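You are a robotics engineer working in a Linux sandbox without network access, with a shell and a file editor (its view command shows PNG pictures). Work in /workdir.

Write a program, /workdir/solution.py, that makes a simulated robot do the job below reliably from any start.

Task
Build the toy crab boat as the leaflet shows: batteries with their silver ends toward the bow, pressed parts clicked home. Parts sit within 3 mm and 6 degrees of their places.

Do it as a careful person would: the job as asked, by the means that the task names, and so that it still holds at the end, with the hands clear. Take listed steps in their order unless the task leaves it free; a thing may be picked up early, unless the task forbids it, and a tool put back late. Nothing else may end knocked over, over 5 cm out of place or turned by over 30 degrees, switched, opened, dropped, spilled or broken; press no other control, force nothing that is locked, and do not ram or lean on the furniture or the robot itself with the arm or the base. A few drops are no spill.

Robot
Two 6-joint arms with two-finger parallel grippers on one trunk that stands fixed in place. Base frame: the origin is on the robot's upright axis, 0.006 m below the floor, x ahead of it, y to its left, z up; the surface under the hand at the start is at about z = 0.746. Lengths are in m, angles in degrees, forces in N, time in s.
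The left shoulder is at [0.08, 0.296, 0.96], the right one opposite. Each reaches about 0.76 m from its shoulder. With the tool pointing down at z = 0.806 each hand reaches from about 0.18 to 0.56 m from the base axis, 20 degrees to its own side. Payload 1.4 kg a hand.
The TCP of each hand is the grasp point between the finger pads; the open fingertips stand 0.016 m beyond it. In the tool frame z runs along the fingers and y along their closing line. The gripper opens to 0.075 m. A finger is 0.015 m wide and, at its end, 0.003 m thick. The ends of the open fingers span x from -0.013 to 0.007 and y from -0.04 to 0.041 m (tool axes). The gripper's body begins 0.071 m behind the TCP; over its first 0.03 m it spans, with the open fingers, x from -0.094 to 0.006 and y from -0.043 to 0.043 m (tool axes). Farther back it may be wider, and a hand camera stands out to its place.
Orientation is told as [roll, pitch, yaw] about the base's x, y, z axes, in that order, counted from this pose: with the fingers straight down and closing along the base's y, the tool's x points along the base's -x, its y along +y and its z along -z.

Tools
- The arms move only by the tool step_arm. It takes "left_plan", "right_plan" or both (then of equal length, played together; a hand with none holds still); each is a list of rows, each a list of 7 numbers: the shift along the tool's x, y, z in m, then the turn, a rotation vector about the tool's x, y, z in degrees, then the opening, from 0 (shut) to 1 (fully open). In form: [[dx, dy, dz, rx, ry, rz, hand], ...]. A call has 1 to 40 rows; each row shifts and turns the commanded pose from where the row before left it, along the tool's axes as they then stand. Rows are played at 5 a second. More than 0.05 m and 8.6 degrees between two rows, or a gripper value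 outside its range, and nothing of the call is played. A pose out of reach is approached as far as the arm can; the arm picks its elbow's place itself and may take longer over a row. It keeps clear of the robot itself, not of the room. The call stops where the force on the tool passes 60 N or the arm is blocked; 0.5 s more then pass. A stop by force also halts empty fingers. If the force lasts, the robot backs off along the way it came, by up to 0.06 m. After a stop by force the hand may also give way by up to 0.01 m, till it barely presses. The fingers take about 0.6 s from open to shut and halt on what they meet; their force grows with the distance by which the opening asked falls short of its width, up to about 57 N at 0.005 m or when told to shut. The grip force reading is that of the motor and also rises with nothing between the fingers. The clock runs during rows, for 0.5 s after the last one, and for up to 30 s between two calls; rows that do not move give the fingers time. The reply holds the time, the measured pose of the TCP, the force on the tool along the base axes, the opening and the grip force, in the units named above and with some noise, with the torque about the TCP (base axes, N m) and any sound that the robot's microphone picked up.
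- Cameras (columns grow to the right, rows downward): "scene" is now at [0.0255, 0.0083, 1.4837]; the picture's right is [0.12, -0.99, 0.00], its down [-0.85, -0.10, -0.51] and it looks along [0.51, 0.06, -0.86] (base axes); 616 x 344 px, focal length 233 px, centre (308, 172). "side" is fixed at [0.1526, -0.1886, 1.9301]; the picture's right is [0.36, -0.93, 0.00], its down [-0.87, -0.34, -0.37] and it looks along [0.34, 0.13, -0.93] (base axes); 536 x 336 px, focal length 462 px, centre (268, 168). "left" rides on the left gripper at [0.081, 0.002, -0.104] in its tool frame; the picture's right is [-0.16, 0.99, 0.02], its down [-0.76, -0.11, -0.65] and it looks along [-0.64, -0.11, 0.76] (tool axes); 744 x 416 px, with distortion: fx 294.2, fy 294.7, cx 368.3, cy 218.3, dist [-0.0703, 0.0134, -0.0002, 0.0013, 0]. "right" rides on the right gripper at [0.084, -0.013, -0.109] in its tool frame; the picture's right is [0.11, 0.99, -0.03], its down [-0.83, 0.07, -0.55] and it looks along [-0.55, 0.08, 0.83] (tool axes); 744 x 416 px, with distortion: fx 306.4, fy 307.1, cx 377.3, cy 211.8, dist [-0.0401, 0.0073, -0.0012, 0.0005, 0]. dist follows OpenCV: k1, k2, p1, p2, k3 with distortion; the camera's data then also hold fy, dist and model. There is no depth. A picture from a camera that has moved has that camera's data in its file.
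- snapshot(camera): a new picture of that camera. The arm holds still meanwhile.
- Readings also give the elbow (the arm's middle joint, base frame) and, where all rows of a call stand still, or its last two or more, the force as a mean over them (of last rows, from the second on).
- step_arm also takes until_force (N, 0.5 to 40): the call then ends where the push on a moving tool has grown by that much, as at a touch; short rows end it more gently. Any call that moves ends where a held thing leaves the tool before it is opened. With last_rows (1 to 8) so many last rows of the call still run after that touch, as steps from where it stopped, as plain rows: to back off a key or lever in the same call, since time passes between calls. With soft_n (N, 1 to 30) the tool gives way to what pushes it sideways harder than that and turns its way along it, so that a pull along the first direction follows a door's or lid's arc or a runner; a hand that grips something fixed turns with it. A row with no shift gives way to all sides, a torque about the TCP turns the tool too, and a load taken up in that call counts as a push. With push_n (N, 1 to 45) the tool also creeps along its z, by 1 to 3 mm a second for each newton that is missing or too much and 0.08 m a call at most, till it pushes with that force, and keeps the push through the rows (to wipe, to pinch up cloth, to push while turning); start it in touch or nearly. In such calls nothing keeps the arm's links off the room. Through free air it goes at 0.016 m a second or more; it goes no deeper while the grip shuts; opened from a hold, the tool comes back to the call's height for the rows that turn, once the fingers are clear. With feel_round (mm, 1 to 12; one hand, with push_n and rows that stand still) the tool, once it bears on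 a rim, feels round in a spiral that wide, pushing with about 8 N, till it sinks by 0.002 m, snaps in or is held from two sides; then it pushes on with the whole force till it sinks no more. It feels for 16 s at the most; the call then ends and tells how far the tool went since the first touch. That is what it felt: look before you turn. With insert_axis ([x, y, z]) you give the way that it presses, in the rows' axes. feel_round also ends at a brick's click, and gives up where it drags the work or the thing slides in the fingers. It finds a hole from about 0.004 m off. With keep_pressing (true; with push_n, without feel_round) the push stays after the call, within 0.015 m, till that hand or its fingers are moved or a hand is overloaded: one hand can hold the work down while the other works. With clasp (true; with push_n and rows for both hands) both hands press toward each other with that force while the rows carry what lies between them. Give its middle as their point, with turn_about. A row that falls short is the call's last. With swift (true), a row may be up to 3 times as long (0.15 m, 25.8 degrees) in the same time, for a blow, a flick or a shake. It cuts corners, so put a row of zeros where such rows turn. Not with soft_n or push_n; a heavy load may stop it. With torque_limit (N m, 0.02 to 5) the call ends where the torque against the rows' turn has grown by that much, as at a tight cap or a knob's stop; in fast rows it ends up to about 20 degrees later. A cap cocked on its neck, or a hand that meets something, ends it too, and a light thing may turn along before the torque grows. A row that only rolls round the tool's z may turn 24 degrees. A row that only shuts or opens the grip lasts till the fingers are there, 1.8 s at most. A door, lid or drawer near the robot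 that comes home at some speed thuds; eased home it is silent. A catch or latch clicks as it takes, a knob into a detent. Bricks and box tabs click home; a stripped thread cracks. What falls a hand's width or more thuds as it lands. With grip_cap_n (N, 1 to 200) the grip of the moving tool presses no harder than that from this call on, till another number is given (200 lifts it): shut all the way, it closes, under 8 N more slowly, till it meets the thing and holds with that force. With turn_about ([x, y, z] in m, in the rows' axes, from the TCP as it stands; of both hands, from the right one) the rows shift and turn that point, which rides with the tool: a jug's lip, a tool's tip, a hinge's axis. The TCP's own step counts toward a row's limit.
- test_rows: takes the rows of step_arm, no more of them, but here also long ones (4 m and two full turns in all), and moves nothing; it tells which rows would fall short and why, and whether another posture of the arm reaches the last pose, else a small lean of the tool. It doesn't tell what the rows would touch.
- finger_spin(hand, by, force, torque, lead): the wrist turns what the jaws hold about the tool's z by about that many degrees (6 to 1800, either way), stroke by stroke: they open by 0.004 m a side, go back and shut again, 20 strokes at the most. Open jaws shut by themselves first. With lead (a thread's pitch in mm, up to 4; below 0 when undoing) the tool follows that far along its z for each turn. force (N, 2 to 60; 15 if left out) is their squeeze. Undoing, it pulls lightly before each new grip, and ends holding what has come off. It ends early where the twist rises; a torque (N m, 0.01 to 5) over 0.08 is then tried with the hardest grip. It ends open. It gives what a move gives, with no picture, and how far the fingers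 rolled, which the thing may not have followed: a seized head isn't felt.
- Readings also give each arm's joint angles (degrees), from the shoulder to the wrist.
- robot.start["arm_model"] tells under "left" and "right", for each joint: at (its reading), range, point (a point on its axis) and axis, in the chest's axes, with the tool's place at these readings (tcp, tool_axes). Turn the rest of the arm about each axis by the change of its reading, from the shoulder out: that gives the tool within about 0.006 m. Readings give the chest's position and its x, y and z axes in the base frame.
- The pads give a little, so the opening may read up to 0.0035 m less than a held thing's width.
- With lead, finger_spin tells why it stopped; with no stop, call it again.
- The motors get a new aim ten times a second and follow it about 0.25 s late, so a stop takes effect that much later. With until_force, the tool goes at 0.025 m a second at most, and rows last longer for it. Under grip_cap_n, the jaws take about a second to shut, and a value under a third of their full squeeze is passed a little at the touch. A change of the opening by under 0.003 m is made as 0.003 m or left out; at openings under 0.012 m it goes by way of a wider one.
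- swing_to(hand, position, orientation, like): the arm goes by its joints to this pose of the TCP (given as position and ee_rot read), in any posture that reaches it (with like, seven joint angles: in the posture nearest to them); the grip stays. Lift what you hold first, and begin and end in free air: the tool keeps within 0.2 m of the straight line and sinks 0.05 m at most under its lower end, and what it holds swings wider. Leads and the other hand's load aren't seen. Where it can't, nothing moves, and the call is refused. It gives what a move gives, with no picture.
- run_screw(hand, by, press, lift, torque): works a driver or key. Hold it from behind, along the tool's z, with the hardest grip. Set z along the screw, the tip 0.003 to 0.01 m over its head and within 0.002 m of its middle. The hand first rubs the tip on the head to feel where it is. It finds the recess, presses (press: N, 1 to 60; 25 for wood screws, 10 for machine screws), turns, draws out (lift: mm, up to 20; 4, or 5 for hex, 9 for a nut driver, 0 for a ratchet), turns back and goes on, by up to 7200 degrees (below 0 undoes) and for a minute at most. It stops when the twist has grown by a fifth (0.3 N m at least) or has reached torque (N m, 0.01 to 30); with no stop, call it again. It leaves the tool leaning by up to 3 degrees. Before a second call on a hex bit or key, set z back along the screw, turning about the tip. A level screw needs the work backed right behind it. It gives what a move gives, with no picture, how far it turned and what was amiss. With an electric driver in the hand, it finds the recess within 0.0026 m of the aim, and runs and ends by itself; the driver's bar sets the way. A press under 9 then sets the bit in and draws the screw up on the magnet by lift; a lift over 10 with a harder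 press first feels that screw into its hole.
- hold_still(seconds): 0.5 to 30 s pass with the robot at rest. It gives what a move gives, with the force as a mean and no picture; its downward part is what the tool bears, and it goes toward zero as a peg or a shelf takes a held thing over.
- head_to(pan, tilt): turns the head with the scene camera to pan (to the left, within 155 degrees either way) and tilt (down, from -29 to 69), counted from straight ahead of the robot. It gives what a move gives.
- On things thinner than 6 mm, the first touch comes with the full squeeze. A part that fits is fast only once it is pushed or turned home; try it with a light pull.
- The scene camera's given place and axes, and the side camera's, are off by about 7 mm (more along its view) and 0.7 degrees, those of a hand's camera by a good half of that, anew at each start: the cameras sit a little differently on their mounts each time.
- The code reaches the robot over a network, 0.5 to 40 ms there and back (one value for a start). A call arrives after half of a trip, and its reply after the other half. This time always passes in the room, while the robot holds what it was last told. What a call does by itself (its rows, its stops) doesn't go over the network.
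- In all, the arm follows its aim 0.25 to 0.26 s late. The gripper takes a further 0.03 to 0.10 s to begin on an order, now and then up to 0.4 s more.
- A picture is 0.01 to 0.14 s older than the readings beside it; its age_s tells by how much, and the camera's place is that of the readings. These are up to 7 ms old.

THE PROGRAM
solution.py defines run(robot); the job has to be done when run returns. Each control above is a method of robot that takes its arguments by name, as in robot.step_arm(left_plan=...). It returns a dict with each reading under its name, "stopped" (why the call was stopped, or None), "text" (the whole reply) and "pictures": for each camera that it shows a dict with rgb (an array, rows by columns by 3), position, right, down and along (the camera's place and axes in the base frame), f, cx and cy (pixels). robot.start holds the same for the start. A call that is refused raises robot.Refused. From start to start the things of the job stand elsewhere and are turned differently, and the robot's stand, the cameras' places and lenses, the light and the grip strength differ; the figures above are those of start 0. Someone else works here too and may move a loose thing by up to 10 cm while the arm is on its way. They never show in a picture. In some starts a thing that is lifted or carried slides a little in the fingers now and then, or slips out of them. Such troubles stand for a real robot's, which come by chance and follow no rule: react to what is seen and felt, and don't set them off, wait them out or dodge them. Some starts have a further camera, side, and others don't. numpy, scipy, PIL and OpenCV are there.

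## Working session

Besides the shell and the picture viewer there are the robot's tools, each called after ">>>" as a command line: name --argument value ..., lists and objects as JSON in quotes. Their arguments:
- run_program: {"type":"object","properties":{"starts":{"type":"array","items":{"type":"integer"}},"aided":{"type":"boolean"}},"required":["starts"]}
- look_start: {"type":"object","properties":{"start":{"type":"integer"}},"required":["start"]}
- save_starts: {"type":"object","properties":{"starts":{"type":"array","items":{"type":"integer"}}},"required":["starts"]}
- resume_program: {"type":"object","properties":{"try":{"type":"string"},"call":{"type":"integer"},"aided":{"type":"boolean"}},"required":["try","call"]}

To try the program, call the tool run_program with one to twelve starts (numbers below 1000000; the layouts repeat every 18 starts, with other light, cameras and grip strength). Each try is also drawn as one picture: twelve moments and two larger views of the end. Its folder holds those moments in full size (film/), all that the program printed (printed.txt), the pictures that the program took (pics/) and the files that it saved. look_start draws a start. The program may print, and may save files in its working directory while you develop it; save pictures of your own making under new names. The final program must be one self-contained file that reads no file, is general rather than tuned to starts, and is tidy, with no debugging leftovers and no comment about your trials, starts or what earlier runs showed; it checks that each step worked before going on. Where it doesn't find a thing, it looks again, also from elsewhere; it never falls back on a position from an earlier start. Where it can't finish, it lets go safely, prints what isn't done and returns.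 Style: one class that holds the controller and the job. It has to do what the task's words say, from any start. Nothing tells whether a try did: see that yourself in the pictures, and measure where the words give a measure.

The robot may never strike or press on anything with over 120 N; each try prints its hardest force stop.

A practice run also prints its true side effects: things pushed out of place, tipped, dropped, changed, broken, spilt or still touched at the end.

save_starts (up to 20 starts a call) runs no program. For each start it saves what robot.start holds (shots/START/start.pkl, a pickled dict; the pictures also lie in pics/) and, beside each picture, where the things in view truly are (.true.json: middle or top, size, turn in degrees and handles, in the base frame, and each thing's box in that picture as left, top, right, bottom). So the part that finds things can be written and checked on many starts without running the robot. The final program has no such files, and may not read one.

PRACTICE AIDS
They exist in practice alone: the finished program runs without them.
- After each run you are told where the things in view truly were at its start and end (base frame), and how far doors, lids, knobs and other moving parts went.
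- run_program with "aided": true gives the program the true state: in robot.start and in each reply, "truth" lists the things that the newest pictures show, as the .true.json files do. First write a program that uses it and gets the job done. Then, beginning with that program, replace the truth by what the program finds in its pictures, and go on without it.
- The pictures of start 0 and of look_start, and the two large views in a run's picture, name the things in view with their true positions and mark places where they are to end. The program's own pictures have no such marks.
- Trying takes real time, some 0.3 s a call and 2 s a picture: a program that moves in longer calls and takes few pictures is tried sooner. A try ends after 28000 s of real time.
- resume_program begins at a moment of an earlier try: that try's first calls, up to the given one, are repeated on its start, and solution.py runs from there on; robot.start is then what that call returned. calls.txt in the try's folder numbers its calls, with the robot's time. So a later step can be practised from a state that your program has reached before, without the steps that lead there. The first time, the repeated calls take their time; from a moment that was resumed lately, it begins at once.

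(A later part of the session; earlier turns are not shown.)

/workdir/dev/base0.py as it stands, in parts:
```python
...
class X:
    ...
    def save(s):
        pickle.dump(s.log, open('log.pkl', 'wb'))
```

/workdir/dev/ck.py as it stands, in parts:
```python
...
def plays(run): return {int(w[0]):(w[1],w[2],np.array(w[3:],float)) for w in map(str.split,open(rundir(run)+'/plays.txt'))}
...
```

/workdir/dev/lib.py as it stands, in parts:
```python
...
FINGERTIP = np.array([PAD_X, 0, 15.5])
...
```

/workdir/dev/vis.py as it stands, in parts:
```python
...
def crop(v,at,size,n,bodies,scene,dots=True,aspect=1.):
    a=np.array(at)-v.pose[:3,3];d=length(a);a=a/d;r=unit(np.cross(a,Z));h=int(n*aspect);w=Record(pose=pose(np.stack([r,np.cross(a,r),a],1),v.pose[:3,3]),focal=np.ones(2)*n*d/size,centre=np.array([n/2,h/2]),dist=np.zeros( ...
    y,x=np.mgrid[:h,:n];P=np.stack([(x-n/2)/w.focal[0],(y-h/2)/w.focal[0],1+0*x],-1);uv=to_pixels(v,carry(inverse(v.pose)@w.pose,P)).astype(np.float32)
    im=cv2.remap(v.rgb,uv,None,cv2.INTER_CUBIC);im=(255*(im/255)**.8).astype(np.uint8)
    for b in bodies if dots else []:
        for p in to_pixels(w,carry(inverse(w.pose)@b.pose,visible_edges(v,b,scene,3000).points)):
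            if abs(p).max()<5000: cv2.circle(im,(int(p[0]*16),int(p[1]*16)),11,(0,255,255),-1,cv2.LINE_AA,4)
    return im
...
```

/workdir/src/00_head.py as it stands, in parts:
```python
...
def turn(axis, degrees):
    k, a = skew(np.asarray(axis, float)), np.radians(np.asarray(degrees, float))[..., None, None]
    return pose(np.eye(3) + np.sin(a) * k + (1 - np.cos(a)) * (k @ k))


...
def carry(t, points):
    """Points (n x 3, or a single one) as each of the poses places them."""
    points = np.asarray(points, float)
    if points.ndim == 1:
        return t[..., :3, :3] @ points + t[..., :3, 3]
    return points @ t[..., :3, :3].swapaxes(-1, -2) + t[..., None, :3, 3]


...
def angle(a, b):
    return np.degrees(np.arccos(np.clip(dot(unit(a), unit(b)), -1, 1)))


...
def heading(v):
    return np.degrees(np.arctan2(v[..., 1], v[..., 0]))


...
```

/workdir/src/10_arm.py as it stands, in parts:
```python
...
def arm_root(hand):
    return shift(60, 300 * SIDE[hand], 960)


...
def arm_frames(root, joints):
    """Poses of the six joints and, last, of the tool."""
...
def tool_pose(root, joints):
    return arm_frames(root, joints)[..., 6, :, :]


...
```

View /workdir/runs/055_start102/film.png

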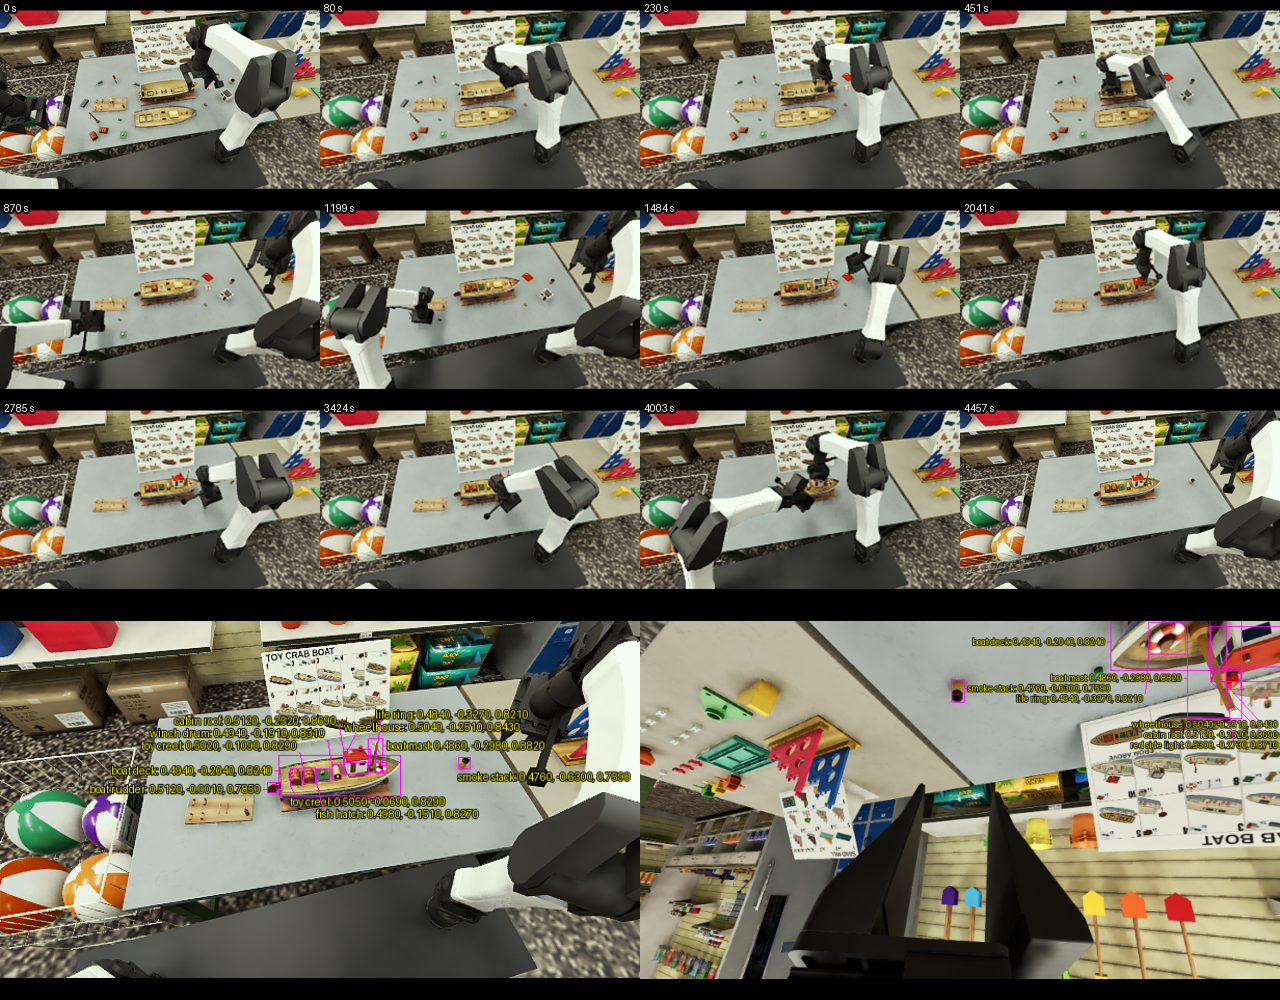

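```bash
cd /workdir && grep -v -E ' s (step_arm|snapshot|swing_to)$' runs/055_start102/calls.txt | head; sed -n 1,130p src/35_shapes.py | grep -n -A22 "def deck_shape\|def wheelhouse_shape"
```

```text
38:def deck_shape():
39-    top, wall = 4.2, 2.8
40-    rail = np.interp(STATIONS, (-180, -20, 50, 110, 155, 180), (11.3, 11.3, 12.3, 16.0, 19.5, 21.9))
41-    tray = [waterline(0), waterline(top), waterline(rail), waterline(rail, 1, wall, wall - 180, 176),
42-            waterline(top, 1, wall, wall - 180, 176), waterline(top, 1, wall + 1, wall - 179, 173)]
43-    long, wide, frame, high = 35.3, 45.2, 2.2, 9.6
44-    foot, head, tall, notch, out, thick = 10.7, 7.8, 24.0, 17.1, 21.0, 2.3
45-    cheek = [(0, top), (foot, top), (head, tall), (4.1, tall), (2.7, notch), (0, notch)]
46-    return [loft(tray, ["brown", "white", "brown", "white", "wood"]),
47-            *[fence("black", x, long, wide, frame, top, high) for x in (-136.3, -96.2)],
48-            fence("white", -54.1, 32.3, 38.4, 3.2, top, 11.0),
49-            *[slab("black", cheek, -thick, thick, shift(-13.1, y) @ turn(Z, a) @ ALONG_Y, (6, top + 4))
50-              for y in (-out, out) for a in (0, 180)],
51-            block("wood", 46.1, 0, 49.4, 43.2, top, 17.3), peg("brown", 94.1, 0, 2.9, top, 16.2, 1),
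52-            rod("brown", 6.4, top, 19.3, shift(124.2)),
53-            *[rod("brown", 3.2, 1, top + 1 / 20, shift(x)) for x in (-165.3, 145.1)]]
54-
55-
56-def rack_shape():
57-    top, out = 6.2, 25.1
58-    post = shift(78.7, -24.6)
59-    return [block("wood", 0, 0, 200, 90, 0, top), rod("wood", 2.4, top, 15.7, shift(75.2, 25.1)),
60-            rod("wood", 5.4, top, 32.6, post), rod("wood", 3.3, top, 50, post),
--
122:def wheelhouse_shape():
123-    long, wide, sill, lintel = 56.2, 50.2, 24.4, 37.1
124-    walls = {side: turn(Z, 90 * side) @ shift(wide / 2) for side in (1, -1)}
125-    return [fence(["white", "white", "shade", "white"], 0, long, wide, 3.3, 0, 42.0),
126-            *[pane("glass", y, 11.4, sill, lintel, shift(long / 2)) for y in (-14.5, 0, 14.5)],
127-            *[pane("glass", -13.5 * side, 18.7, sill, lintel, wall) for side, wall in walls.items()],
128-            *[pane("brown", 13.0 * side, 15.8, 3.5, lintel, wall) for side, wall in walls.items()]]
129-
130-
```

```bash
cd /workdir && cat > dev/cl.py <<'E'
import sys
L=[l.split() for l in open(f'/workdir/runs/{sys.argv[1]}/calls.txt')];a,b=int(sys.argv[2]),int(sys.argv[3]);o=''
for p,l in zip(L,L[1:]):
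    n=int(l[0])
    if a<=n<b:
        if n%25==0: o+='\n%d@%.0f '%(n,float(l[1]))
        d=float(l[1])-float(p[1])
        o+={'snapshot':'P','swing_to':'w'}.get(l[3],' %.1f'%d if d<10 else ' %.0f'%d)
print(o)
E
python3 dev/cl.py 055_start102 750 1500; python3 - <<'E'
from PIL import Image
im=Image.open('/workdir/runs/055_start102/film.png');o=Image.new('RGB',(1500,800))
for i,(c,r) in enumerate([(2,1),(3,1),(0,2),(1,2),(2,2),(3,2)]):
    o.paste(im.crop((320*c+130,200*r+45,320*c+230,200*r+125)).resize((500,400),Image.LANCZOS),(500*(i%3),400*(i//3)))
o.save('/workdir/dev/v.png')
E
```

```text
750@1380  2.3PP 11w 3.4wP 1.9 1.2 1.1 1.5 1.2 1.2 2.5 1.3 2.0 9.6 7.1w 1.5 5.7wPP
775@1438  3.3 1.1 1.2 1.1 1.1 1.1 1.2PP 2.5 1.1 1.2 1.1 1.1 1.1 1.2 1.1 1.1 1.2 1.8 1.3 1.7 0.9 2.0 1.5
800@1469  2.4PP 7.7w 6.6wP 1.7 1.5 1.1 1.2 1.1 1.1 1.1 1.2 1.1 1.1 2.5 1.3 2.0 5.8w 1.6 5.9
825@1518 wPP 9.1 1.1 1.2 1.1PP 3.4 5.8w 1.5 1.5 1.5 1.5 1.6 0.9 1.6 1.3 2.3P 15wP
850@1572  1.9 1.5 1.2 1.1 1.1 1.1 1.2 1.3 1.1 1.2 1.1 1.1 1.1 1.2 1.1 1.1 1.1 1.2 2.7 1.3 2.0 8.6 1.5w 1.6
875@1617  6.7wPP 2.7 1.1 1.1PP 2.7 1.4 1.1 1.1 1.8 1.3PP 8.3w 1.6 1.5 1.5 1.5 1.6P
900@1649 P 2.5 1.5 1.5 1.5 0.8 0.7 1.9 0.9 1.6 1.5 2.4P 5.2wP 7.5wP 2.0 1.5 1.7 1.5 1.6 1.5
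925@1691  1.5 1.5 2.3P 3.9wP 9.6wP 2.0 1.1 1.2 1.1 1.1 1.1 1.5 1.2 1.1 1.7 1.5 1.6 1.5 1.5 1.5
950@1733  2.4P 4.0wP 9.5wP 1.9 1.1 1.4 1.5 1.1 1.2 1.7 1.5 1.5 1.5 1.6 1.5 2.3P 3.8wP
975@1785  13wP 2.0 1.5 2.5 1.4 1.9 3.0w 1.6 6.7wPP 2.9 1.1 1.2 1.1PP 3.1 1.1 1.1 1.1
1000@1822  1.2 1.1 1.1 1.1 1.8 1.3PP 8.0w 1.5 1.5 1.5 1.5 1.6PP 2.6 1.5 1.5 1.5 1.6 0.9 1.8 1.5
1025@1860  2.3P 21wP 2.0 1.5 1.1 1.1 1.2 1.1 1.1 1.3 1.2 1.1 1.1 1.2 1.1 1.3 1.1 1.2 1.1 1.1 1.1 2.4
1050@1908  1.3 1.9 6.6w 1.5 7.0wPP 2.8 1.1 1.2PP 2.8 1.1 1.1 1.7 1.4PP 8.3w 1.5 1.5
1075@1953  1.5 1.5 1.6PP 2.4 1.6 1.5 1.5 1.4ww 1.0 1.7 1.5 2.4P 4.6wP 9.0wP 1.9 1.2
1100@1992  1.1 1.1 1.6 1.7 1.5 1.5 1.5 1.6 1.5 2.3P 8.8 0.9wP 12 1.1wP 2.0 1.5 1.1 1.8 1.5 1.5
1125@2042  1.5 1.6 1.5 2.3P 3.4wP 7.4wP 1.9 1.6 1.1 1.1 1.1 1.2 1.1 1.1 1.8 1.5 1.5 1.5 1.5 1.6
1150@2082  2.3P 6.6wP 16wP 2.0 1.1 1.1 1.2 1.5 2.5 1.3 2.0 2.1w 1.5 6.2wPP 2.7 1.2
1175@2135  1.1PP 2.7 1.7 1.3PP 3.2w 1.1 1.1 1.8 1.3PP 3.3wPP 2.7 1.1 1.1 1.2 1.1
1200@2162  1.1 1.7 1.4PP 3.2w 1.1 1.1 1.1 1.2 1.1 1.7 1.4PP 7.6w 1.5 1.6 1.5 1.5 1.5PP
1225@2197  2.7 11 1.0wP 1.8 1.5 0.9 1.4 1.5 2.3 4.4wP 4.5wP 9.1wP 1.9 1.5 1.2 1.1 1.1
1250@2247  1.1 1.2 1.1 1.1 1.1 2.5 1.4 1.9 7.4w 1.5 6.0wPP 2.5PP 2.5 1.1 1.1 1.1 1.8PP
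1275@2287  3.1w 1.2 1.1 1.1 1.1 1.2 1.1 1.7 1.3PP 3.1wPP 5.4 1.1 1.7PP 7.3w 1.5 1.6
1300@2322  1.5 1.5 1.5PP 2.7 11 0.8wP 1.8 1.7 0.9 1.4 1.5 2.3 3.3wP 5.9wP 6.8wP
1325@2370  2.0 1.5 2.5 1.3 2.0 8.6 2.3w 1.6 5.4wPP 2.6PP 2.6 1.2 1.1 1.1 1.1 1.2 1.1 1.1 1.1
1350@2412  1.1 1.8PP 6.6w 1.6 1.5 1.6 1.5 1.6PP 2.6 11 2.9wP 1.7 1.6 0.9 1.5 1.6 2.3 6.5
1375@2463 wP 5.5wP 10wP 2.0 1.5 2.5 1.4 1.9 7.2w 1.5 5.7wPP 2.6 1.1 1.2PP
1400@2513  2.6 1.1 1.4 1.7PP 6.8w 1.5 1.5 1.5 1.6 1.5PP 2.7 8.2wP 1.8 1.7 1.0 1.5 1.5 2.4
1425@2558  4.3wP 5.9wP 10wP 2.0 1.5 1.1 2.6 1.3 2.0 8.7 2.7w 1.5 6.2wPP 2.6 1.3
1450@2612  1.1PP 2.5 1.1 1.8PP 7.4w 1.5 1.6 1.5 1.5 1.5PP 2.8 9.2wP 1.7 1.2 1.7 0.9
1475@2653  1.6 1.5 2.3 2.9wP 3.7wP 9.6wP 2.0 1.5 2.5 1.4 1.9 8.7 3.1w 1.5 5.9wPP
```

View /workdir/dev/v.png

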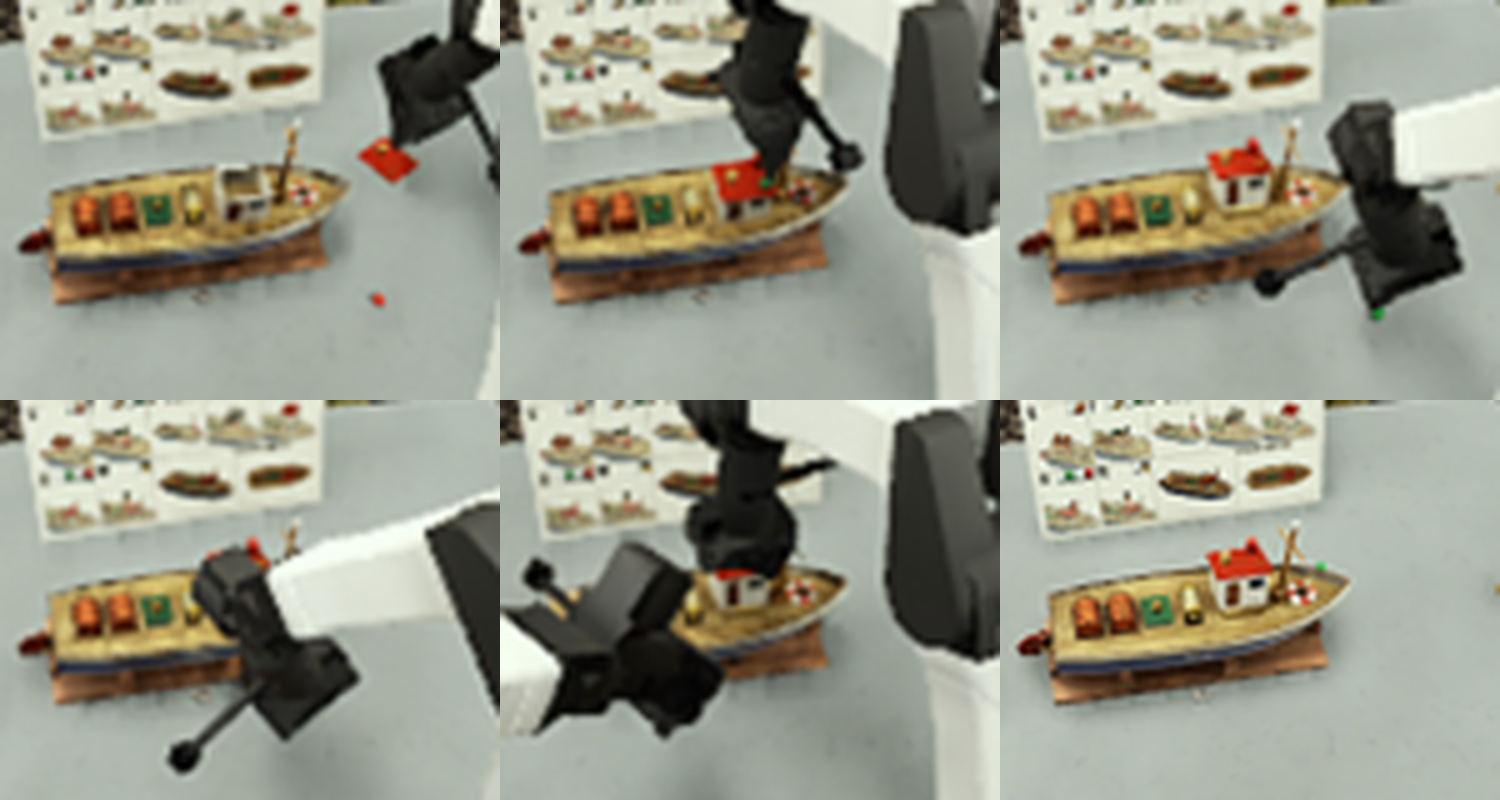

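```bash
cd /workdir && dev/sm 039 040 041 042 043 045 046 047 048 049 050 051 052 054 2>/dev/null | grep -E "^##| light:" | awk '/^##/{h=$2;next}{print h,$0}' | grep -E "PF|tamp" | cut -c1-330; echo; dev/sm 039 040 041 042 043 045 046 047 048 049 050 051 052 054 2>/dev/null | grep -E " light:" | grep -v "PF" | grep -o "PT\[[0-9]*\]" | sort | uniq -c
```

```text
045_start52 1003 red light: <1003R c17 w13> <1024L c23 w13> x x x x x x x x x x x x x x x x x x x x s14 locT <1328L c22 w13> 1351:slid True 24 [0.4 0.6] in PF[18] m[-0 0.4 6 -0.2 -0.3 0] 1377:tamp !snap PT[17] ok 
045_start63 1127 green light: <1127R c23 w13> 1151:NOWATCH x x x x x x x x x in PF[18] m[-3 1.1 4.2 13 -5.7 -0.2] unsure s14 s50 s140 s14 locT 1277:RAKE green light right c-20 [-12 -33.] [562.9 -145.9 83.2] u s14 locT 1291:RAKE green light right c-15 [-0 -20.] [558.5 -165.5 83.6] up s14 s50 s14 locT 1314:RAKE green light right c
047_start56 992 red light: <992R c17 w13> <1013L c23 w13> 1037:slid True 5 [4.5 3.4] 1054:EXP red light 0 hover reck [-0.5 -0.3 3.5] 1058:EXP red light 0 touch reck [-0.2 -1 -1.4] seen [0.1 0.1 -0.4 r+1.2:2.2/-0.3 1066:EXP red light 0 rubbed reck [0.3 -2 -1.4] seen [0.2 -0 -0.6] 1083:EXP red light 1 hover reck [2.7 1.7 4.7] 1087
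048_start39 918 red light: <918R c15 w14> 941:slid True 2 [5 5.2] <947R c23 w14> cT[0.2 -0.2 8.5] in PF[18] cT[0.4 -0.4 5] m[-0.1 -0.1 5.6 -1.3 2.6 0.1] 999:tamp !(right hand): the arm was blocked (han PF[33] !pop, thud, thud, thud, thud !thud 1022:boat [-0.1 -3.5 0.1] m[0.4 1.1 4.5 -5.2 12.8 -0.2] unsure 1028:boat [0 0 0.] s14 
048_start39 1065 green light: <1065R c8 w19> s14 locT <1092R c22 w14> 1115:NOWATCH 1117:boat [-1.2 -5.2 0.3] cF[-1.3 -0.1 2.6] x cF[-1.3 -0.2 2.5] x cF[-0 1.9 7.7] x cF[1.2 -5.1 6.8] x 1176:boat [3.2 -0.1 0.1] cF[-0.5 -4.7 5.7] x 1182:boat [5.5 1.2 0.3] cF[-2 6.2 4.3] x cF[-2 -1.2 1.1] x 1217:boat [2.9 1.4 0.2] cT[-0.5 -0.9 -0.6
049_start39 841 red light: <841R c15 w14> <858R c23 w14> cT[-0.2 -0.2 8.5] in PF[18] cT[-0.2 -0.1 4.9] !snap PT[30] ok 
049_start39 918 green light: <918R c8 w19> locT <948R c20 w14> cF[1 -0.9 9.5] x cT[0.8 -0.7 9.4] in PF[18] cT[1 -0.8 7.6] !(right hand): the arm was blocked; the PF[30] m[0.1 -0.1 6 0.5 -0 -0.4] 1025:tamp PF[25] m[0.3 0.4 5.6 -2.2 1.3 -0.3] 1046:tamp PF[25] m[-0.2 0.1 5.8 -1.3 3.1 -0.5] 1062:tamp PF[25] m[-0 0 6.1 -0.7 5.1 -0] <
050_start43 890 red light: <890R c29 w14> cT[0 0.1 8.3] in PF[18] cT[-0.3 0 4.9] PF[42] m[-0.1 0 5.3 0.7 2.2 0.4] 946:tamp !snap PT[25] ok 
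050_start43 960 green light: <960R c6 w18> s14 locT <985R c25 w14> cT[0.2 0.1 9.1] in PF[18] cT[0.5 -0.5 4.9] !snap PT[24] ok 
051_start36 1241 green light: <1241L c21 w13> cT[-0.2 0.3 8.4] in PF[18] cT[0.6 -0.3 4.1] !snap PT[24] ok 
054_start47 1055 red light: <1055R c27 w12> cT[-0.1 0.2 7] in PF[18] cT[0.1 -0 3.9] !right hand out of reach, approached as PF[24] m[0 0.5 1.9 0.5 0.4 -0.2] 1114:tamp 1117:noappr m[0.5 0.7 1.9 0 0.5 -0.2] 1121:tamp !snap PT[10] ok 
054_start67 1019 red light: <1019R c26 w12> cT[0.3 0.5 7.5] in PF[18] cT[0.2 0.4 2.1] PF[42] m[0.2 0 1.8 0.3 0.7 0] 1081:tamp !snap PT[10] ok 

     10 PT[12]
     14 PT[18]
      5 PT[3]
     13 PT[7]
```

```bash
cd /workdir && sed -n '/===== red light$/,/===== green light True/p' runs/054_start47/log.txt | cut -c1-190 | grep -v refit | head -50; ls runs/054_start47 | grep -c jpg; python3 dev/cl.py 055_start100 1040 1222;python3 dev/cl.py 055_start101 880 1062
```

```text
1055 2159 2188 ===== red light
1055 2159 2195  pick red light [ 235.4 -527.6    6.4] up[-0.1  1.  -0. ] hd83 right c27 w12 op28 tilt 32>59 to[ 431.6 -383.9  113.2]
1065 2181 2206    settle 5 1.5
1070 2187 2210    settle 5 1.5
1073 2193 2215  picked True op 11.8 30.9
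1091 2222 2280   caught True [-0.1  0.2  7. ]
1091 2222 2280  inserted True [ 0.4 -2.1  6.7  1.  -0.3 -0.4] entry 7.6
1098 2239 2331  pressed False [18] op 11.8
1100 2239 2333  caught True [ 0.1 -0.   3.9]
1104 2245 2355     ! right hand out of reach, approached as far as the arm can: row 3 (row 3: the arm would meet the robot's body; short by 0.008 m and 2.0 degrees)
1106 2247 2361  pressed False [24] op 11.8
1114 2259 2382  misfit [ 0.   0.5  1.9  0.5  0.4 -0.2] 
1114 2259 2382  tamp
1117 2272 2394   noappr
1121 2276 2401   misfit [ 0.5  0.7  1.9  0.   0.5 -0.2] 
1121 2276 2401  tamp
1131 2299 2431      ! heard: snap
1132 2302 2436   pressed True [10] op 0.0
1134 2304 2440   misfit [0. 0. 0. 0. 0. 0.] 
1134 2304 2440 ===== red light True
1134 2304 2440 ===== green light
1134 2304 2450  pick green light [ 329.1 -659.     6.2] up[-0.1  1.  -0. ] hd146 right c28 w12 op22 tilt 37>54 to[ 397.9 -374.8  113. ]
1152 2341 2470  picked True op 11.5 30.6
1173 2376 2548  settle 10 1.7
1177 2380 2561   caught False [ 0.7 -2.2  8.7]
1177 2380 2561  inserted False [-0.9 -2.5  7.6 -0.8  0.8 -0.4] entry 7.6
1186 2390 2593   caught True [-0.8  0.4  7.2]
1186 2390 2593  inserted True [-1.8 -0.6  6.9 -0.2  0.8 -0.1] entry 7.6
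1192 2404 2640     ! heard: snap
1193 2407 2645  pressed True [18] op 11.5
1198 2413 2657  misfit [0. 0. 0. 0. 0. 0.] 
1198 2413 2657 ===== green light True
103
 0.9w 1.5 5.3wPP 3.0 1.1P
1050@1962 P 2.9 1.1 1.2 1.1 1.7 1.3 5.2w 1.5 1.5 1.5 0.9 1.4 1.5 2.3P 17wP 1.7 1.5 1.2 2.5 1.3
1075@2016  1.9 5.2wP 1.8 1.7 0.9 1.6 1.5 2.3 16wP 2.0 1.5 1.1 1.1 2.3 1.3 2.0 7.9w 1.5 7.1w
1100@2078 PP 2.8 1.1PP 2.8 1.1 1.1 1.7 1.3PP 8.5w 1.5 1.5 0.9 1.6 1.3 2.3P 16w 3.5
1125@2129 wP 2.0 1.5 1.1 1.1 2.3 1.3 2.0 8.0w 1.4 4.4wPP 2.3PP 2.5 1.1 1.1 1.2 1.1 1.1
1150@2167  1.1 1.7 1.3PP 5.5w 1.5 1.5 0.9 1.6 1.5 2.3P 8.9w 4.0wP 1.9 1.5 1.2 2.5 1.3 2.0
1175@2217  6.4w 1.7 6.1wPP 3.2 1.1PP 3.1 1.1 1.1 1.2 1.1 1.1 1.1 1.1 1.8 1.3 1.7 1.5 1.5 0.9
1200@2252  1.6 1.5 2.3PP 6.8w 5.9wP 7.6wP 6.9w 5.6wP 8.0wP 7.5
P 9.3w 6.4wP 2.0 1.1 1.6 2.5 1.3 2.1 9.3 1.5w 1.3 6.8wPP
900@1684  3.5 1.1PP 3.0 1.1 1.5 1.1 1.8 1.6 6.8w 1.5 1.7 1.5 0.9 1.6 1.5 2.4P 14wP 1.9 1.6
925@1733  1.1 1.1 1.2 1.1 1.1 1.2 1.1 1.1 1.2 1.1 2.3 1.3 2.0 6.8w 1.3 7.4wPP 2.9 1.1PP 3.0
950@1774  1.1 1.7 1.3PP 8.8w 1.5 1.5 1.6 0.9 1.4 1.3 2.3P 18wP 2.0 1.5 1.2 1.1 1.1 1.1 1.2
975@1827  1.1 1.2 1.1 1.1 1.2 2.3 1.3 2.0 8.7 0.7w 1.4 7.1wPP 2.8 1.2 1.1PP 3.0 1.1 1.1 1.2
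1000@1869  1.1 1.1 1.7 1.4PP 8.9w 1.6 1.5 1.5 1.5 1.0 1.5 1.6 2.3P 11wP 2.0 1.5 2.5 1.4 2.0
1025@1925  8.2w 1.5 6.6wPP 2.9 1.2 1.1 1.1PP 2.9 1.8 1.7 0.9 1.4 1.5 2.4PP 8.7w 5.3
1050@1969 wP 7.0wP 8.0wP 5.4wP 6.6
```

```bash
cd /workdir && awk '$1>=975 && $1<=1030' runs/048_start39/log.txt | grep -v refit | cut -c1-260; echo; awk '$1>=890' runs/049_start39/log.txt | grep -v "refit\|settle" | cut -c1-260 | head -70; dev/sm 049 | sed -n 1,22p | cut -c1-200 | grep -E "PT|PF"
```

```text
 982 1761 1839   caught True [ 0.2 -0.2  8.5]
 982 1761 1839  inserted True [ 0.3 -0.7  8.3 -0.5  1.  -0.2] entry 9.0
 989 1778 1885  pressed False [18] op 13.7
 991 1778 1888  caught True [ 0.4 -0.4  5. ]
 999 1792 1907  misfit [-0.1 -0.1  5.6 -1.3  2.6  0.1] 
 999 1792 1907  tamp
1015 1819 1947      ! stopped in row 5 (right hand): the arm was blocked (hand on something outside); the commanded pose is now the measured one
1017 1822 1950   pressed False [33] op 0.0
1018 1822 1956    ! heard: pop, thud, thud, thud, thud
1020 1825 1959      ! heard: thud
1022 1830 1962    boat [-0.1 -3.5  0.1]
1022 1830 1963   misfit [ 0.4  1.1  4.5 -5.2 12.8 -0.2] unsure
1028 1841 1973    boat [0. 0. 0.]
1028 1841 1975    search 14 2 None

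 899 1635 1594   caught True [-0.2 -0.2  8.5]
 899 1635 1594  inserted True [-0.  -0.8  7.8  0.   0.7  0.2] entry 8.6
 906 1651 1644  pressed False [18] op 13.3
 908 1651 1646  caught True [-0.2 -0.1  4.9]
 912 1657 1666     ! heard: snap
 913 1661 1673  pressed True [30] op 13.3
 918 1667 1680  misfit [0. 0. 0. 0. 0. 0.] 
 918 1667 1680 ===== red light True
 918 1667 1680 ===== green light
 918 1667 1706  pick green light [ 721.2 -388.2    7.2] up[-0.1  1.  -0. ] hd-152 right c8 w19 S op29 tilt 50>50 to[414.5 132.5   7.2]
 929 1714 1729  picked True op 18.7 32.2
 948 1761 1759  locate True [416.8 134.    7.8] up[-0.2  1.  -0. ] hd-88
 948 1761 1763  pick green light [416.8 134.    7.8] up[-0.2  1.  -0. ] hd-88 right c20 w14 op30 tilt 43>48 to[ 548.4 -138.9  129.2]
 968 1799 1783  picked True op 12.9 36.3
 990 1835 1857   caught False [ 1.  -0.9  9.5]
 990 1835 1857  inserted False [-0.1 -1.3  9.1 -1.2  0.3 -0.5] entry 8.6
1001 1848 1891   caught True [ 0.8 -0.7  9.4]
1001 1848 1891  inserted True [-0.3 -0.   8.6 -0.7  0.3 -0.3] entry 8.6
1008 1864 1939  pressed False [18] op 12.9
1010 1864 1942  caught True [ 1.  -0.8  7.6]
1015 1871 1969     ! stopped in row 5 (right hand): the arm was blocked; the commanded pose is now the measured one
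1017 1874 1974  pressed False [30] op 12.9
1025 1886 1987  misfit [ 0.1 -0.1  6.   0.5 -0.  -0.4] 
1025 1886 1987  tamp
1041 1914 2020   pressed False [25] op 0.0
1046 1922 2029   misfit [ 0.3  0.4  5.6 -2.2  1.3 -0.3] 
1046 1922 2029  tamp
1057 1943 2058   pressed False [25] op 0.0
1062 1952 2067   misfit [-0.2  0.1  5.8 -1.3  3.1 -0.5] 
1062 1952 2067  tamp
1074 1976 2097   pressed False [25] op 0.0
1079 1984 2107   misfit [-0.   0.   6.1 -0.7  5.1 -0. ] 
1079 1984 2112  pick green light [ 549.2 -138.8  137.1] up[-0.1 -0.   1. ] hd37 right c15 w14 op30 tilt 38>40 to[ 549.1 -138.8  131. ]
1087 2008 2137  picked True op 13.3 31.5
1105 2032 2210   caught False [ 1.3  0.9 10. ]
1105 2032 2210  inserted False [ 1.4 -1.7  9.7  0.1  0.9  0.3] entry 8.6
1116 2045 2250   caught True [-0.1  0.1  9.3]
1116 2045 2250  inserted True [-0.3 -0.5  9.   0.3  1.1 -0.2] entry 8.6
1123 2061 2307  pressed False [18] op 13.3
1125 2061 2310  caught True [-0.3  0.1  7.3]
1131 2070 2351     ! heard: snap
1131 2070 2351     ! stopped in row 5 (right hand): the arm was blocked; the commanded pose is now the measured one
1133 2074 2356  pressed True [36] op 13.3
1138 2080 2365  misfit [0. 0. 0. 0. 0. 0.] 
1138 2080 2365 ===== green light True
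1138 2080 2365 ===== stack
1138 2080 2365  pick stack [ 433.6 -325.1    0.2] up[0. 0. 1.] hd165 right c10 w23 op39 tilt 29>31 to[565.6 -97.7 129.9]
1148 2096 2377  picked True op 22.2 36.5
1166 2131 2432   pressed False [3] op 22.2
1166 2131 2432  inserted True [-0.1  0.   1.1  0.4 -0.8 -0.1] entry 13.0
1172 2137 2442  misfit [ 0.2  0.   1.   0.2 -0.3 -0.1] 
1172 2137 2442 ===== stack True
1181 2161 2459 misfit [ 0.  -1.3  0.8 -0.8 -1.6  0.9] 
1181 2161 2459 ===== rudder
1181 2161 2459 ===== rudder True
1190 2187 2481 misfit [-0.3 -0.3  0.5 -0.   0.2  2. ] 
1190 2187 2481 ===== mast
1190 2187 2481 ===== mast True
1190 2187 2481 LEFT 0
170 motor: <170L c18 w26> in !snap PT[18] ok 
205 battery: <205L c16 w15> in !snap PT[18] ok 
248 battery: <248L c36 w15> in !snap PT[12] ok 
405 deck: <405R c11 w53> in !snap PT[12] 470:boat [-3.1 0.4 -0] ok 
754 wheelhouse: <754R c14 w4> PF[3] in m[-0.7 0.4 -0.3 -0.1 0.4 0.2] 
797 roof: <797R c16 w12> in !snap PT[7] ok 
841 red light: <841R c15 w14> <858R c23 w14> cT[-0.2 -0.2 8.5] in PF[18] cT[-0.2 -0.1 4.9] !snap PT[30] ok 
918 green light: <918R c8 w19> locT <948R c20 w14> cF[1 -0.9 9.5] x cT[0.8 -0.7 9.4] in PF[18] cT[1 -0.8 7.6] !(right hand): the arm was blocked; the PF[30] m[0.1 -0.1 6 0.5 -0 -0.4] 1025:tamp PF[25] 
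1138 stack: <1138R c10 w23> PF[3] in m[0.2 0 1 0.2 -0.3 -0.1] 
```

```bash
cd /workdir && cat dev/ck.py; ls runs/048_start39/*.png runs/049_start39/fit10*.jpg
```

```text
import os;os.environ.setdefault('OPENBLAS_NUM_THREADS','1')
import sys;sys.path.insert(0,'/workdir/dev')
from lib import *
import pickle,glob,time
np.set_printoptions(precision=1,suppress=True,linewidth=220)
def ck(run,n):
    b=BoatBuilder.__new__(BoatBuilder);vars(b).update(pickle.load(open(glob.glob('/workdir/runs/*'+run)[-1]+f'/ck{n}.pkl','rb')));return b
def fake(n):
    b=pickle.load(open(glob.glob(f'/workdir/runs/*_start{n}/b.pkl')[0],'rb'))
    b.things=[t if t.kind=='leaflet' else Record(**{**vars(new_thing(t.kind,b.scale,t.pose)),'sure':t.sure}) for t in b.things]
    for h,a in b.arms.items(): a.joints=a.aim=mirrored(h,PARKED);a.asked=a.opening=0
    return b
COL={'wood':(140,190,220),'brown':(50,80,120),'slipway':(40,70,110),'blue':(110,50,20),'oxide':(40,40,140),'black':(20,20,20),'white':(240,240,240),'lead':(90,90,90),'red':(30,30,220),'cell':(40,100,20),'green':(60,130,40),'net':(40,90,190),'orange':(30,110,250),'yellow':(30,190,230),'red lamp':(0,0,255),'green lamp':(0,220,0),'brass':(40,160,190),'any':(200,200,255)}
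def topmap(b,k=.55,label=''):
    im=np.full((int(900*k),int(1500*k),3),170,np.uint8);px=lambda p:np.round(np.stack([(700-p[...,1])*k,(1000-p[...,0])*k],-1)).astype(np.int32)
    cv2.fillConvexPoly(im,px(b.top),(215,215,215));F=[];names=list(PAINTS)
    for t in b.scene():
        c=carry(t.pose,t.mesh.corners)[t.mesh.faces];F+=[(f[:,2].mean(),f,names[p]) for f,p in zip(c,t.mesh.paints)]
    for _,f,p in sorted(F,key=lambda x:x[0]): cv2.fillConvexPoly(im,px(f),COL.get(p,(150,150,150)))
    for a in b.arms.values():
        for r in(690,750): cv2.circle(im,tuple(map(int,px(a.root[:3,3]))),int(r*k),(255,0,0),1)
    cv2.putText(im,str(label),(5,25),0,.9,(0,0,255),2);return im
def fake_views(n,b):
    _,V,_=pickle.load(open(glob.glob(f'/workdir/runs/*_start{n}/cal2.pkl')[0],'rb'))
    for a in b.arms.values(): a.odds=paint_odds(a.white)
    for v in V:
        v.white,v.odds=b.arms[v.hand].white,b.arms[v.hand].odds
        for x in [v]+v.robot: x.pose=b.trunk.pose@x.pose
    return V
def rundir(run): return glob.glob('/workdir/runs/*'+run)[-1]
def pictures(run):
    "call number -> picture file"
    d=rundir(run);F=sorted((f for f in glob.glob(d+'/pics/*.png') if '/000_' not in f),key=lambda f:int(os.path.basename(f).split('_')[0]))
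    return dict(zip([int(l.split()[0]) for l in open(d+'/calls.txt') if 'snapshot' in l],F))
def picture(f):
    import json;return {**json.load(open(f[:-3]+'json')),'rgb':cv2.imread(f)[...,::-1]}
def plays(run): return {int(w[0]):(w[1],w[2],np.array(w[3:],float)) for w in map(str.split,open(rundir(run)+'/plays.txt'))}
def survey_of(run):
    d=rundir(run);f=d+'/cal2.pkl'
    if not os.path.exists(f):
        st=pickle.load(open('/workdir/shots/%s/start.pkl'%run.split('start')[1],'rb'));b=BoatBuilder(Record(start=st));V=[];PI=list(pictures(run).values());M={}
        for h,a in b.arms.items(): M[h]=inverse(tool_pose(arm_root(h),a.joints))@a.lens.pose;a.joints=a.aim=mirrored(h,PARKED);a.opening=a.asked=0
        for h,a in b.arms.items():
            for a.aim in mirrored(h,SURVEY):
                p=picture(PI[len(V)]);a.joints=solve_arm(arm_root(h),camera_pose(p)@inverse(M[h]));b.robot.snapshot=lambda camera:{'text':'','pictures':{camera:p}};V.append(b.snapshot(a))
            a.joints=a.aim=mirrored(h,PARKED)
        M=b.calibrate(V);b.robot=b.reply=None;pickle.dump((b,V,M),open(f,'wb'))
    return pickle.load(open(f,'rb'))
def cropv(v,at,size,n,bodies=(),scene=()):
    a=np.array(at)-v.pose[:3,3];d=length(a);a=a/d;r=unit(np.cross(a,Z));W=pose(np.stack([r,np.cross(a,r),a],1),v.pose[:3,3]);f=n*d/size
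    y,x=np.mgrid[:n,:n];uv=to_pixels(v,carry(inverse(v.pose)@W,np.stack([(x-n/2)/f,(y-n/2)/f,1+0*x],-1))).astype(np.float32)
    im=(255*(cv2.remap(v.rgb,uv,None,cv2.INTER_CUBIC)/255)**.8).astype(np.uint8)
    for body in bodies:
        p=carry(inverse(W)@body.pose,visible_edges(v,body,list(scene) or list(bodies),300,None).points)
        for q in p[:,:2]/p[:,2:]*f+n/2: abs(q).max()<3000 and cv2.circle(im,(int(q[0]*16),int(q[1]*16)),8,(0,255,255),-1,cv2.LINE_AA,4)
    return im[...,::-1].copy()
def cropl(v,at,size,n,lines):
    im=cropv(v,at,size,n);a=np.array(at)-v.pose[:3,3];d=length(a);a=a/d;r=unit(np.cross(a,Z));W=pose(np.stack([r,np.cross(a,r),a],1),v.pose[:3,3]);f=n*d/size
    for l in lines:
        if l.view is v:
            p=carry(inverse(W)@l.body.pose,l.edges.points)
            for q,w in zip(p[:,:2]/p[:,2:]*f+n/2,l.fit):
                if abs(q).max()<3000: cv2.circle(im,(int(q[0]*16),int(q[1]*16)),10,(255,0,255) if w<.25 else (255,255,0) if l.body is lines[0].body else (0,255,0),-1,cv2.LINE_AA,4)
    return im
def spy_fit():
    import lib;F=[];f=lib.fit_edges
    def g(*a,**k): r=f(*a,**k);F.append(r);return r
    lib.fit_edges=g;return F
SURVEYED=lambda:[f[14:-6] for f in sorted(glob.glob('/workdir/runs/*/b.pkl'),key=lambda f:int(f[:-6].split('start')[1]))]
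def surveyed(run):
    b=ck(run,70) if os.path.exists(rundir(run)+'/ck70.pkl') and int(run.split('start')[1])>17 else None
    _,V,_=survey_of(run)
    for a in b.arms.values(): a.odds=paint_odds(a.white)
    for v in V:
        v.white,v.odds=b.arms[v.hand].white,b.arms[v.hand].odds
        for x in [v]+v.robot: x.pose=b.trunk.pose@x.pose
    return b,V
runs/048_start39/film.png
runs/049_start39/fit1001.jpg
runs/049_start39/fit1010.jpg
runs/049_start39/fit1025.jpg
runs/049_start39/fit1028.jpg
runs/049_start39/fit103.jpg
runs/049_start39/fit1046.jpg
runs/049_start39/fit1049.jpg
runs/049_start39/fit1062.jpg
runs/049_start39/fit1065.jpg
runs/049_start39/fit1079.jpg
runs/049_start39/fit1082.jpg
runs/049_start39/fit1094.jpg
```

```bash
cd /workdir && cat > dev/t55.py <<'E'
from ck import *
run=sys.argv[1];PL=plays(run)
for a,b in zip(sys.argv[2::2],sys.argv[3::2]):
    t0=None
    for n in range(int(a),int(b)+1):
        if n in PL and PL[n][0]=='push':
            _,h,v=PL[n];fr=arm_frames(arm_root(h),v[12:18]);tip=carry(fr[6],FINGERTIP)
            if t0 is None: t0=carry(tool_pose(arm_root(h),v[:6]),FINGERTIP);print('--',h,'J',v[:6],'tip',t0,'tilt %.0f'%angle(fr[6,:3,2],-Z))
            R=turn(Z,heading(tip-arm_root(h)[:3,3]))[:3,:3]
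            print(n,'dJ',v[12:18]-v[:6],'lead',v[18:24]-v[12:18],'tip',(tip-t0)@R,'F',v[24:27]@R)
E
python3 dev/t55.py 048_start39 983 990 1000 1016; python3 dev/t55.py 049_start39 900 914 1002 1016 1030 1042 1117 1132
```

```text
-- right J [ 27.3  39.6  81.1  20.4 -41.5 -42.9] tip [ 593.6 -136.1  892.3] tilt 54
985 dJ [-0.1  0.1  0.1 -0.   0.1  0.1] lead [ 0.1  3.2  1.4  2.8  1.8 -0.4] tip [-0.3 -0.5 -1.4] F [ 0.4 -0.   6.9]
986 dJ [-0.   0.2  0.  -0.1  0.1  0. ] lead [-0.   4.5  2.4  5.1  3.2 -0.4] tip [-0.3 -0.4 -3.6] F [-0.8  1.   9.7]
987 dJ [-0.1  0.3  0.   0.2 -0.2  0.1] lead [-0.1  6.1  3.5  7.6  5.4 -0.6] tip [-1.4 -1.9 -6.2] F [-4.3  0.  13.9]
988 dJ [-0.   0.3  0.5 -0.  -0.2  0.1] lead [-0.3  8.   4.4 10.8  8.1 -0.6] tip [ -4.2  -3.4 -11.7] F [-2.5  0.1 21.3]
989 dJ [ 0.4 -0.2 -0.6 -0.5 -0.8 -0.2] lead [-0.   1.6  0.8  1.7  1.6 -0.3] tip [ 0.4 -1.  -3.7] F [-2.1 -0.2  5.6]
-- right J [ 20.3  48.8  52.5  62.9   2.9 101.9] tip [ 585.8 -139.2  898.7] tilt 16
1010 dJ [ 0.   0.1  0.1 -0.   0.  -0. ] lead [ 0.1  3.   0.7  1.   0.3 -0.1] tip [-0.2  0.2 -0.8] F [-1.2 -0.9  5.3]
1011 dJ [-0.1  0.2  0.1 -0.4 -0.  -0. ] lead [ 0.1  5.   1.9  2.9  1.  -0.3] tip [ 0.8 -0.4 -2.8] F [-4.9 -0.4 10.3]
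1012 dJ [ 0.1  0.4 -0.  -0.6 -0.1 -0. ] lead [-0.1  7.3  3.5  5.3  1.9 -0.5] tip [ 3.2  0.1 -5.5] F [-4.  -0.1 16.9]
1013 dJ [-0.2  1.  -0.1  0.1 -0.2  0. ] lead [-0.1  9.3  5.3  7.2  3.3 -0.9] tip [  2.1  -2.5 -14.1] F [-4.7 -0.4 23.7]
1014 dJ [-0.1  0.3  0.2 -0.9 -0.1  0. ] lead [-0.1 12.   6.7  9.8  4.1 -1.1] tip [  4.9  -3.8 -16.5] F [-2.3 -0.  29.7]
-- right J [ 27.2  39.4  81.2  21.  -41.7 -43.2] tip [ 592.  -138.2  892.5] tilt 54
902 dJ [ 0.   0.1  0.1 -0.2  0.   0. ] lead [-0.   3.3  1.2  2.8  1.7  0.2] tip [-0.2  0.1 -1.8] F [0.2 0.2 6.8]
903 dJ [-0.   0.2  0.1 -0.1  0.1  0.1] lead [-0.1  4.6  2.1  5.1  3.2  0.1] tip [-0.2 -0.  -3.8] F [-2.5 -0.2 10.7]
904 dJ [-0.1  0.2  0.   0.2 -0.   0.1] lead [-0.2  6.3  3.2  7.5  5.3 -0. ] tip [-1.4 -1.  -6.1] F [-1.6  0.1 14.5]
905 dJ [ 0.   0.4  0.2  0.  -0.3  0. ] lead [-0.4  8.2  4.4 10.6  8.  -0.1] tip [ -2.9  -2.  -10.1] F [-3.4 -0.3 20.8]
906 dJ [ 0.2 -0.2 -0.4 -0.6 -0.7 -0.1] lead [-0.   1.7  0.6  1.7  1.4  0.2] tip [ 0.8 -1.1 -4. ] F [-3.4  0.1  5.7]
909 dJ [0.  0.1 0.2 0.2 0.2 0.1] lead [-0.4  5.3  2.8  6.8  5.2 -0. ] tip [-0.5 -0.6 -6.3] F [-1.5  1.1 12.4]
910 dJ [-0.1  0.3 -0.   0.4  0.1  0. ] lead [-0.5  8.   4.6 10.6  8.5 -0.2] tip [-2.1 -2.  -9.8] F [-5.  -0.2 21.4]
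911 dJ [-0.   0.7  0.4  0.1  0.1  0.1] lead [-0.7  9.6  5.6 13.7 11.  -0.2] tip [ -5.1  -2.6 -18.4] F [-0.3  1.5 24.9]
912 dJ [-0.1  0.5  0.   0.   0.5  0.1] lead [-0.8 11.3  6.9 16.8 13.3 -0.1] tip [ -6.   -2.7 -23.7] F [-3.   1.6 30.3]
913 dJ [ 0.3 -1.  -0.6 -0.8 -0.9 -0.3] lead [-0.1  1.2  0.6  1.8  1.4  0.2] tip [ 0.9 -0.8 -7.6] F [1.  0.5 6. ]
914 dJ [ 0.  -0.   0.  -0.1 -0.1 -0.1] lead [-0.   0.4  0.2  0.7  0.5  0.1] tip [ 1.1 -0.6 -7. ] F [-0.2  1.   3.2]
-- right J [ 35.5  48.1  71.6  53.3 -44.7  97.6] tip [ 547.  -146.4  895.1] tilt 45
1004 dJ [-0.   0.2 -0.  -0.   0.3  0.1] lead [-0.3  3.   0.7  0.9  4.7  0.3] tip [ 0.1  0.1 -1.8] F [-4.1 -0.5  7.7]
1005 dJ [-0.   0.2 -0.1  0.2  0.   0. ] lead [-0.6  4.1  1.6  1.3  7.8  0.3] tip [-0.5 -0.1 -3.6] F [-5.6 -1.   9.9]
1006 dJ [-0.1  0.1  0.1  0.   0.1  0. ] lead [-0.7  5.7  2.4  2.  11.7  0.3] tip [-1.1 -1.2 -5.1] F [-0.6  1.8 15.2]
1007 dJ [-0.1  0.3 -0.2  0.3  0.1 -0. ] lead [-1.   7.5  3.7  2.6 16.3  0.5] tip [-1.8 -1.7 -7.4] F [-4.7  0.7 22.1]
1008 dJ [ 0.2 -0.3  0.  -0.7 -0.9  0. ] lead [-0.2  1.7  0.2  0.5  2.9  0.2] tip [ 0.6 -0.8 -2.1] F [-1.5 -0.2  5.3]
1011 dJ [-0.   0.2  0.   0.2  0.4 -0. ] lead [-0.7  4.9  2.1  1.9 10.5  0.3] tip [-0.3 -0.7 -4.8] F [-0.8  0.8 12.9]
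1012 dJ [-0.1  0.2  0.1  0.3  0.2 -0.1] lead [-1.1  7.4  3.6  2.8 16.8  0.5] tip [-1.8 -1.5 -7.7] F [-1.7  0.9 20.6]
1013 dJ [-0.1  0.6  0.1  0.4  0.2  0.1] lead [-1.3  8.8  4.7  3.3 21.3  0.7] tip [ -3.8  -2.4 -13.4] F [-2.9  1.8 26.1]
1014 dJ [-0.   0.5  0.   0.1  0.2  0.1] lead [-1.6 10.4  5.7  4.1 26.1  1.1] tip [ -4.9  -2.5 -17.8] F [-2.5  2.2 29.7]
-- right J [14.9 47.8 52.1 60.5 10.  -0.2] tip [ 547.5 -137.6  902. ] tilt 22
1037 dJ [ 0.1 -0.   0.2 -0.  -0.1  0. ] lead [0.3 2.8 0.7 0.1 0.1 0.4] tip [-0.5  0.3 -0.7] F [-2.  -1.3  4.7]
1038 dJ [ 0.1  0.   0.1 -0.1 -0.   0.1] lead [ 0.4  4.9  1.7  0.6 -0.2  0.5] tip [-0.8  0.6 -1.6] F [-2.2 -0.3 11. ]
1039 dJ [ 0.   0.4 -0.3  0.4 -0.1 -0. ] lead [ 0.6  7.   3.4  0.6 -0.6  0.6] tip [-1.3  0.4 -3.2] F [-5.8 -1.1 18.3]
1040 dJ [ 0.1  1.  -0.5 -0.   0.6  0. ] lead [ 0.8  8.8  5.4  1.  -1.7  0.7] tip [-0.3  2.8 -8.8] F [-6.1 -1.  24.5]
1041 dJ [-0.1 -0.7 -0.3 -0.1  0.4 -0. ] lead [ 0.2  0.8  1.  -0.3 -0.4  0.3] tip [ 2.2  2.8 -0.4] F [-0.4  0.1  6.9]
-- right J [ 22.4  32.4  85.8  27.6 -18.  -27.4] tip [ 552.3 -137.8  889.9] tilt 38
1119 dJ [ 0.1  0.1  0.1 -0.  -0.  -0.1] lead [ 0.   3.2  1.4  2.9  0.7 -0.4] tip [-0.4  0.5 -1.3] F [-1.6 -0.5  6.9]
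1120 dJ [-0.1  0.2 -0.  -0.   0.1  0. ] lead [ 0.1  4.4  2.3  4.6  1.2 -0.5] tip [-0.6 -0.2 -3.1] F [-2.8  0.1 11.3]
1121 dJ [-0.   0.1  0.   0.1  0.   0.1] lead [ 0.   6.1  3.4  6.6  2.  -0.6] tip [-1.4 -0.6 -4.4] F [-2.7 -0.2 15.5]
1122 dJ [-0.   0.3  0.   0.3 -0.4  0. ] lead [-0.   7.9  4.7  8.9  3.2 -0.6] tip [-3.2 -2.1 -7.6] F [-5.6 -0.5 21.5]
1123 dJ [ 0.3 -0.2 -0.4 -0.3 -0.3 -0.1] lead [-0.   1.8  1.1  1.5  0.8 -0.4] tip [ 0.5 -0.2 -2.4] F [-3.8  0.8  7.2]
1126 dJ [-0.1  0.1  0.1  0.2  0.2  0.1] lead [-0.1  5.1  3.3  5.6  2.2 -0.5] tip [-0.7 -1.  -4.5] F [-2.9  0.1 12.5]
1127 dJ [ 0.   0.2  0.1  0.4 -0.4  0.1] lead [-0.2  7.7  4.9  8.6  3.8 -0.6] tip [-3.4 -2.2 -7.7] F [-4.2 -1.4 21.8]
1128 dJ [-0.1  0.8  0.3  0.   0.   0.1] lead [-0.2  9.   5.9 11.1  4.9 -0.7] tip [ -6.2  -3.5 -16.4] F [-3.7  1.  24.6]
1129 dJ [ 0.   0.1  0.1  0.1 -0.  -0. ] lead [-0.3 11.   7.1 13.4  5.8 -0.6] tip [ -7.2  -3.2 -18. ] F [-4.1  0.1 30.1]
1130 dJ [-0.   0.1  0.1  0.1  0.   0.1] lead [-0.4 13.   8.3 15.9  7.  -0.6] tip [ -7.9  -3.4 -19.3] F [-4.   0.1 35.9]
```

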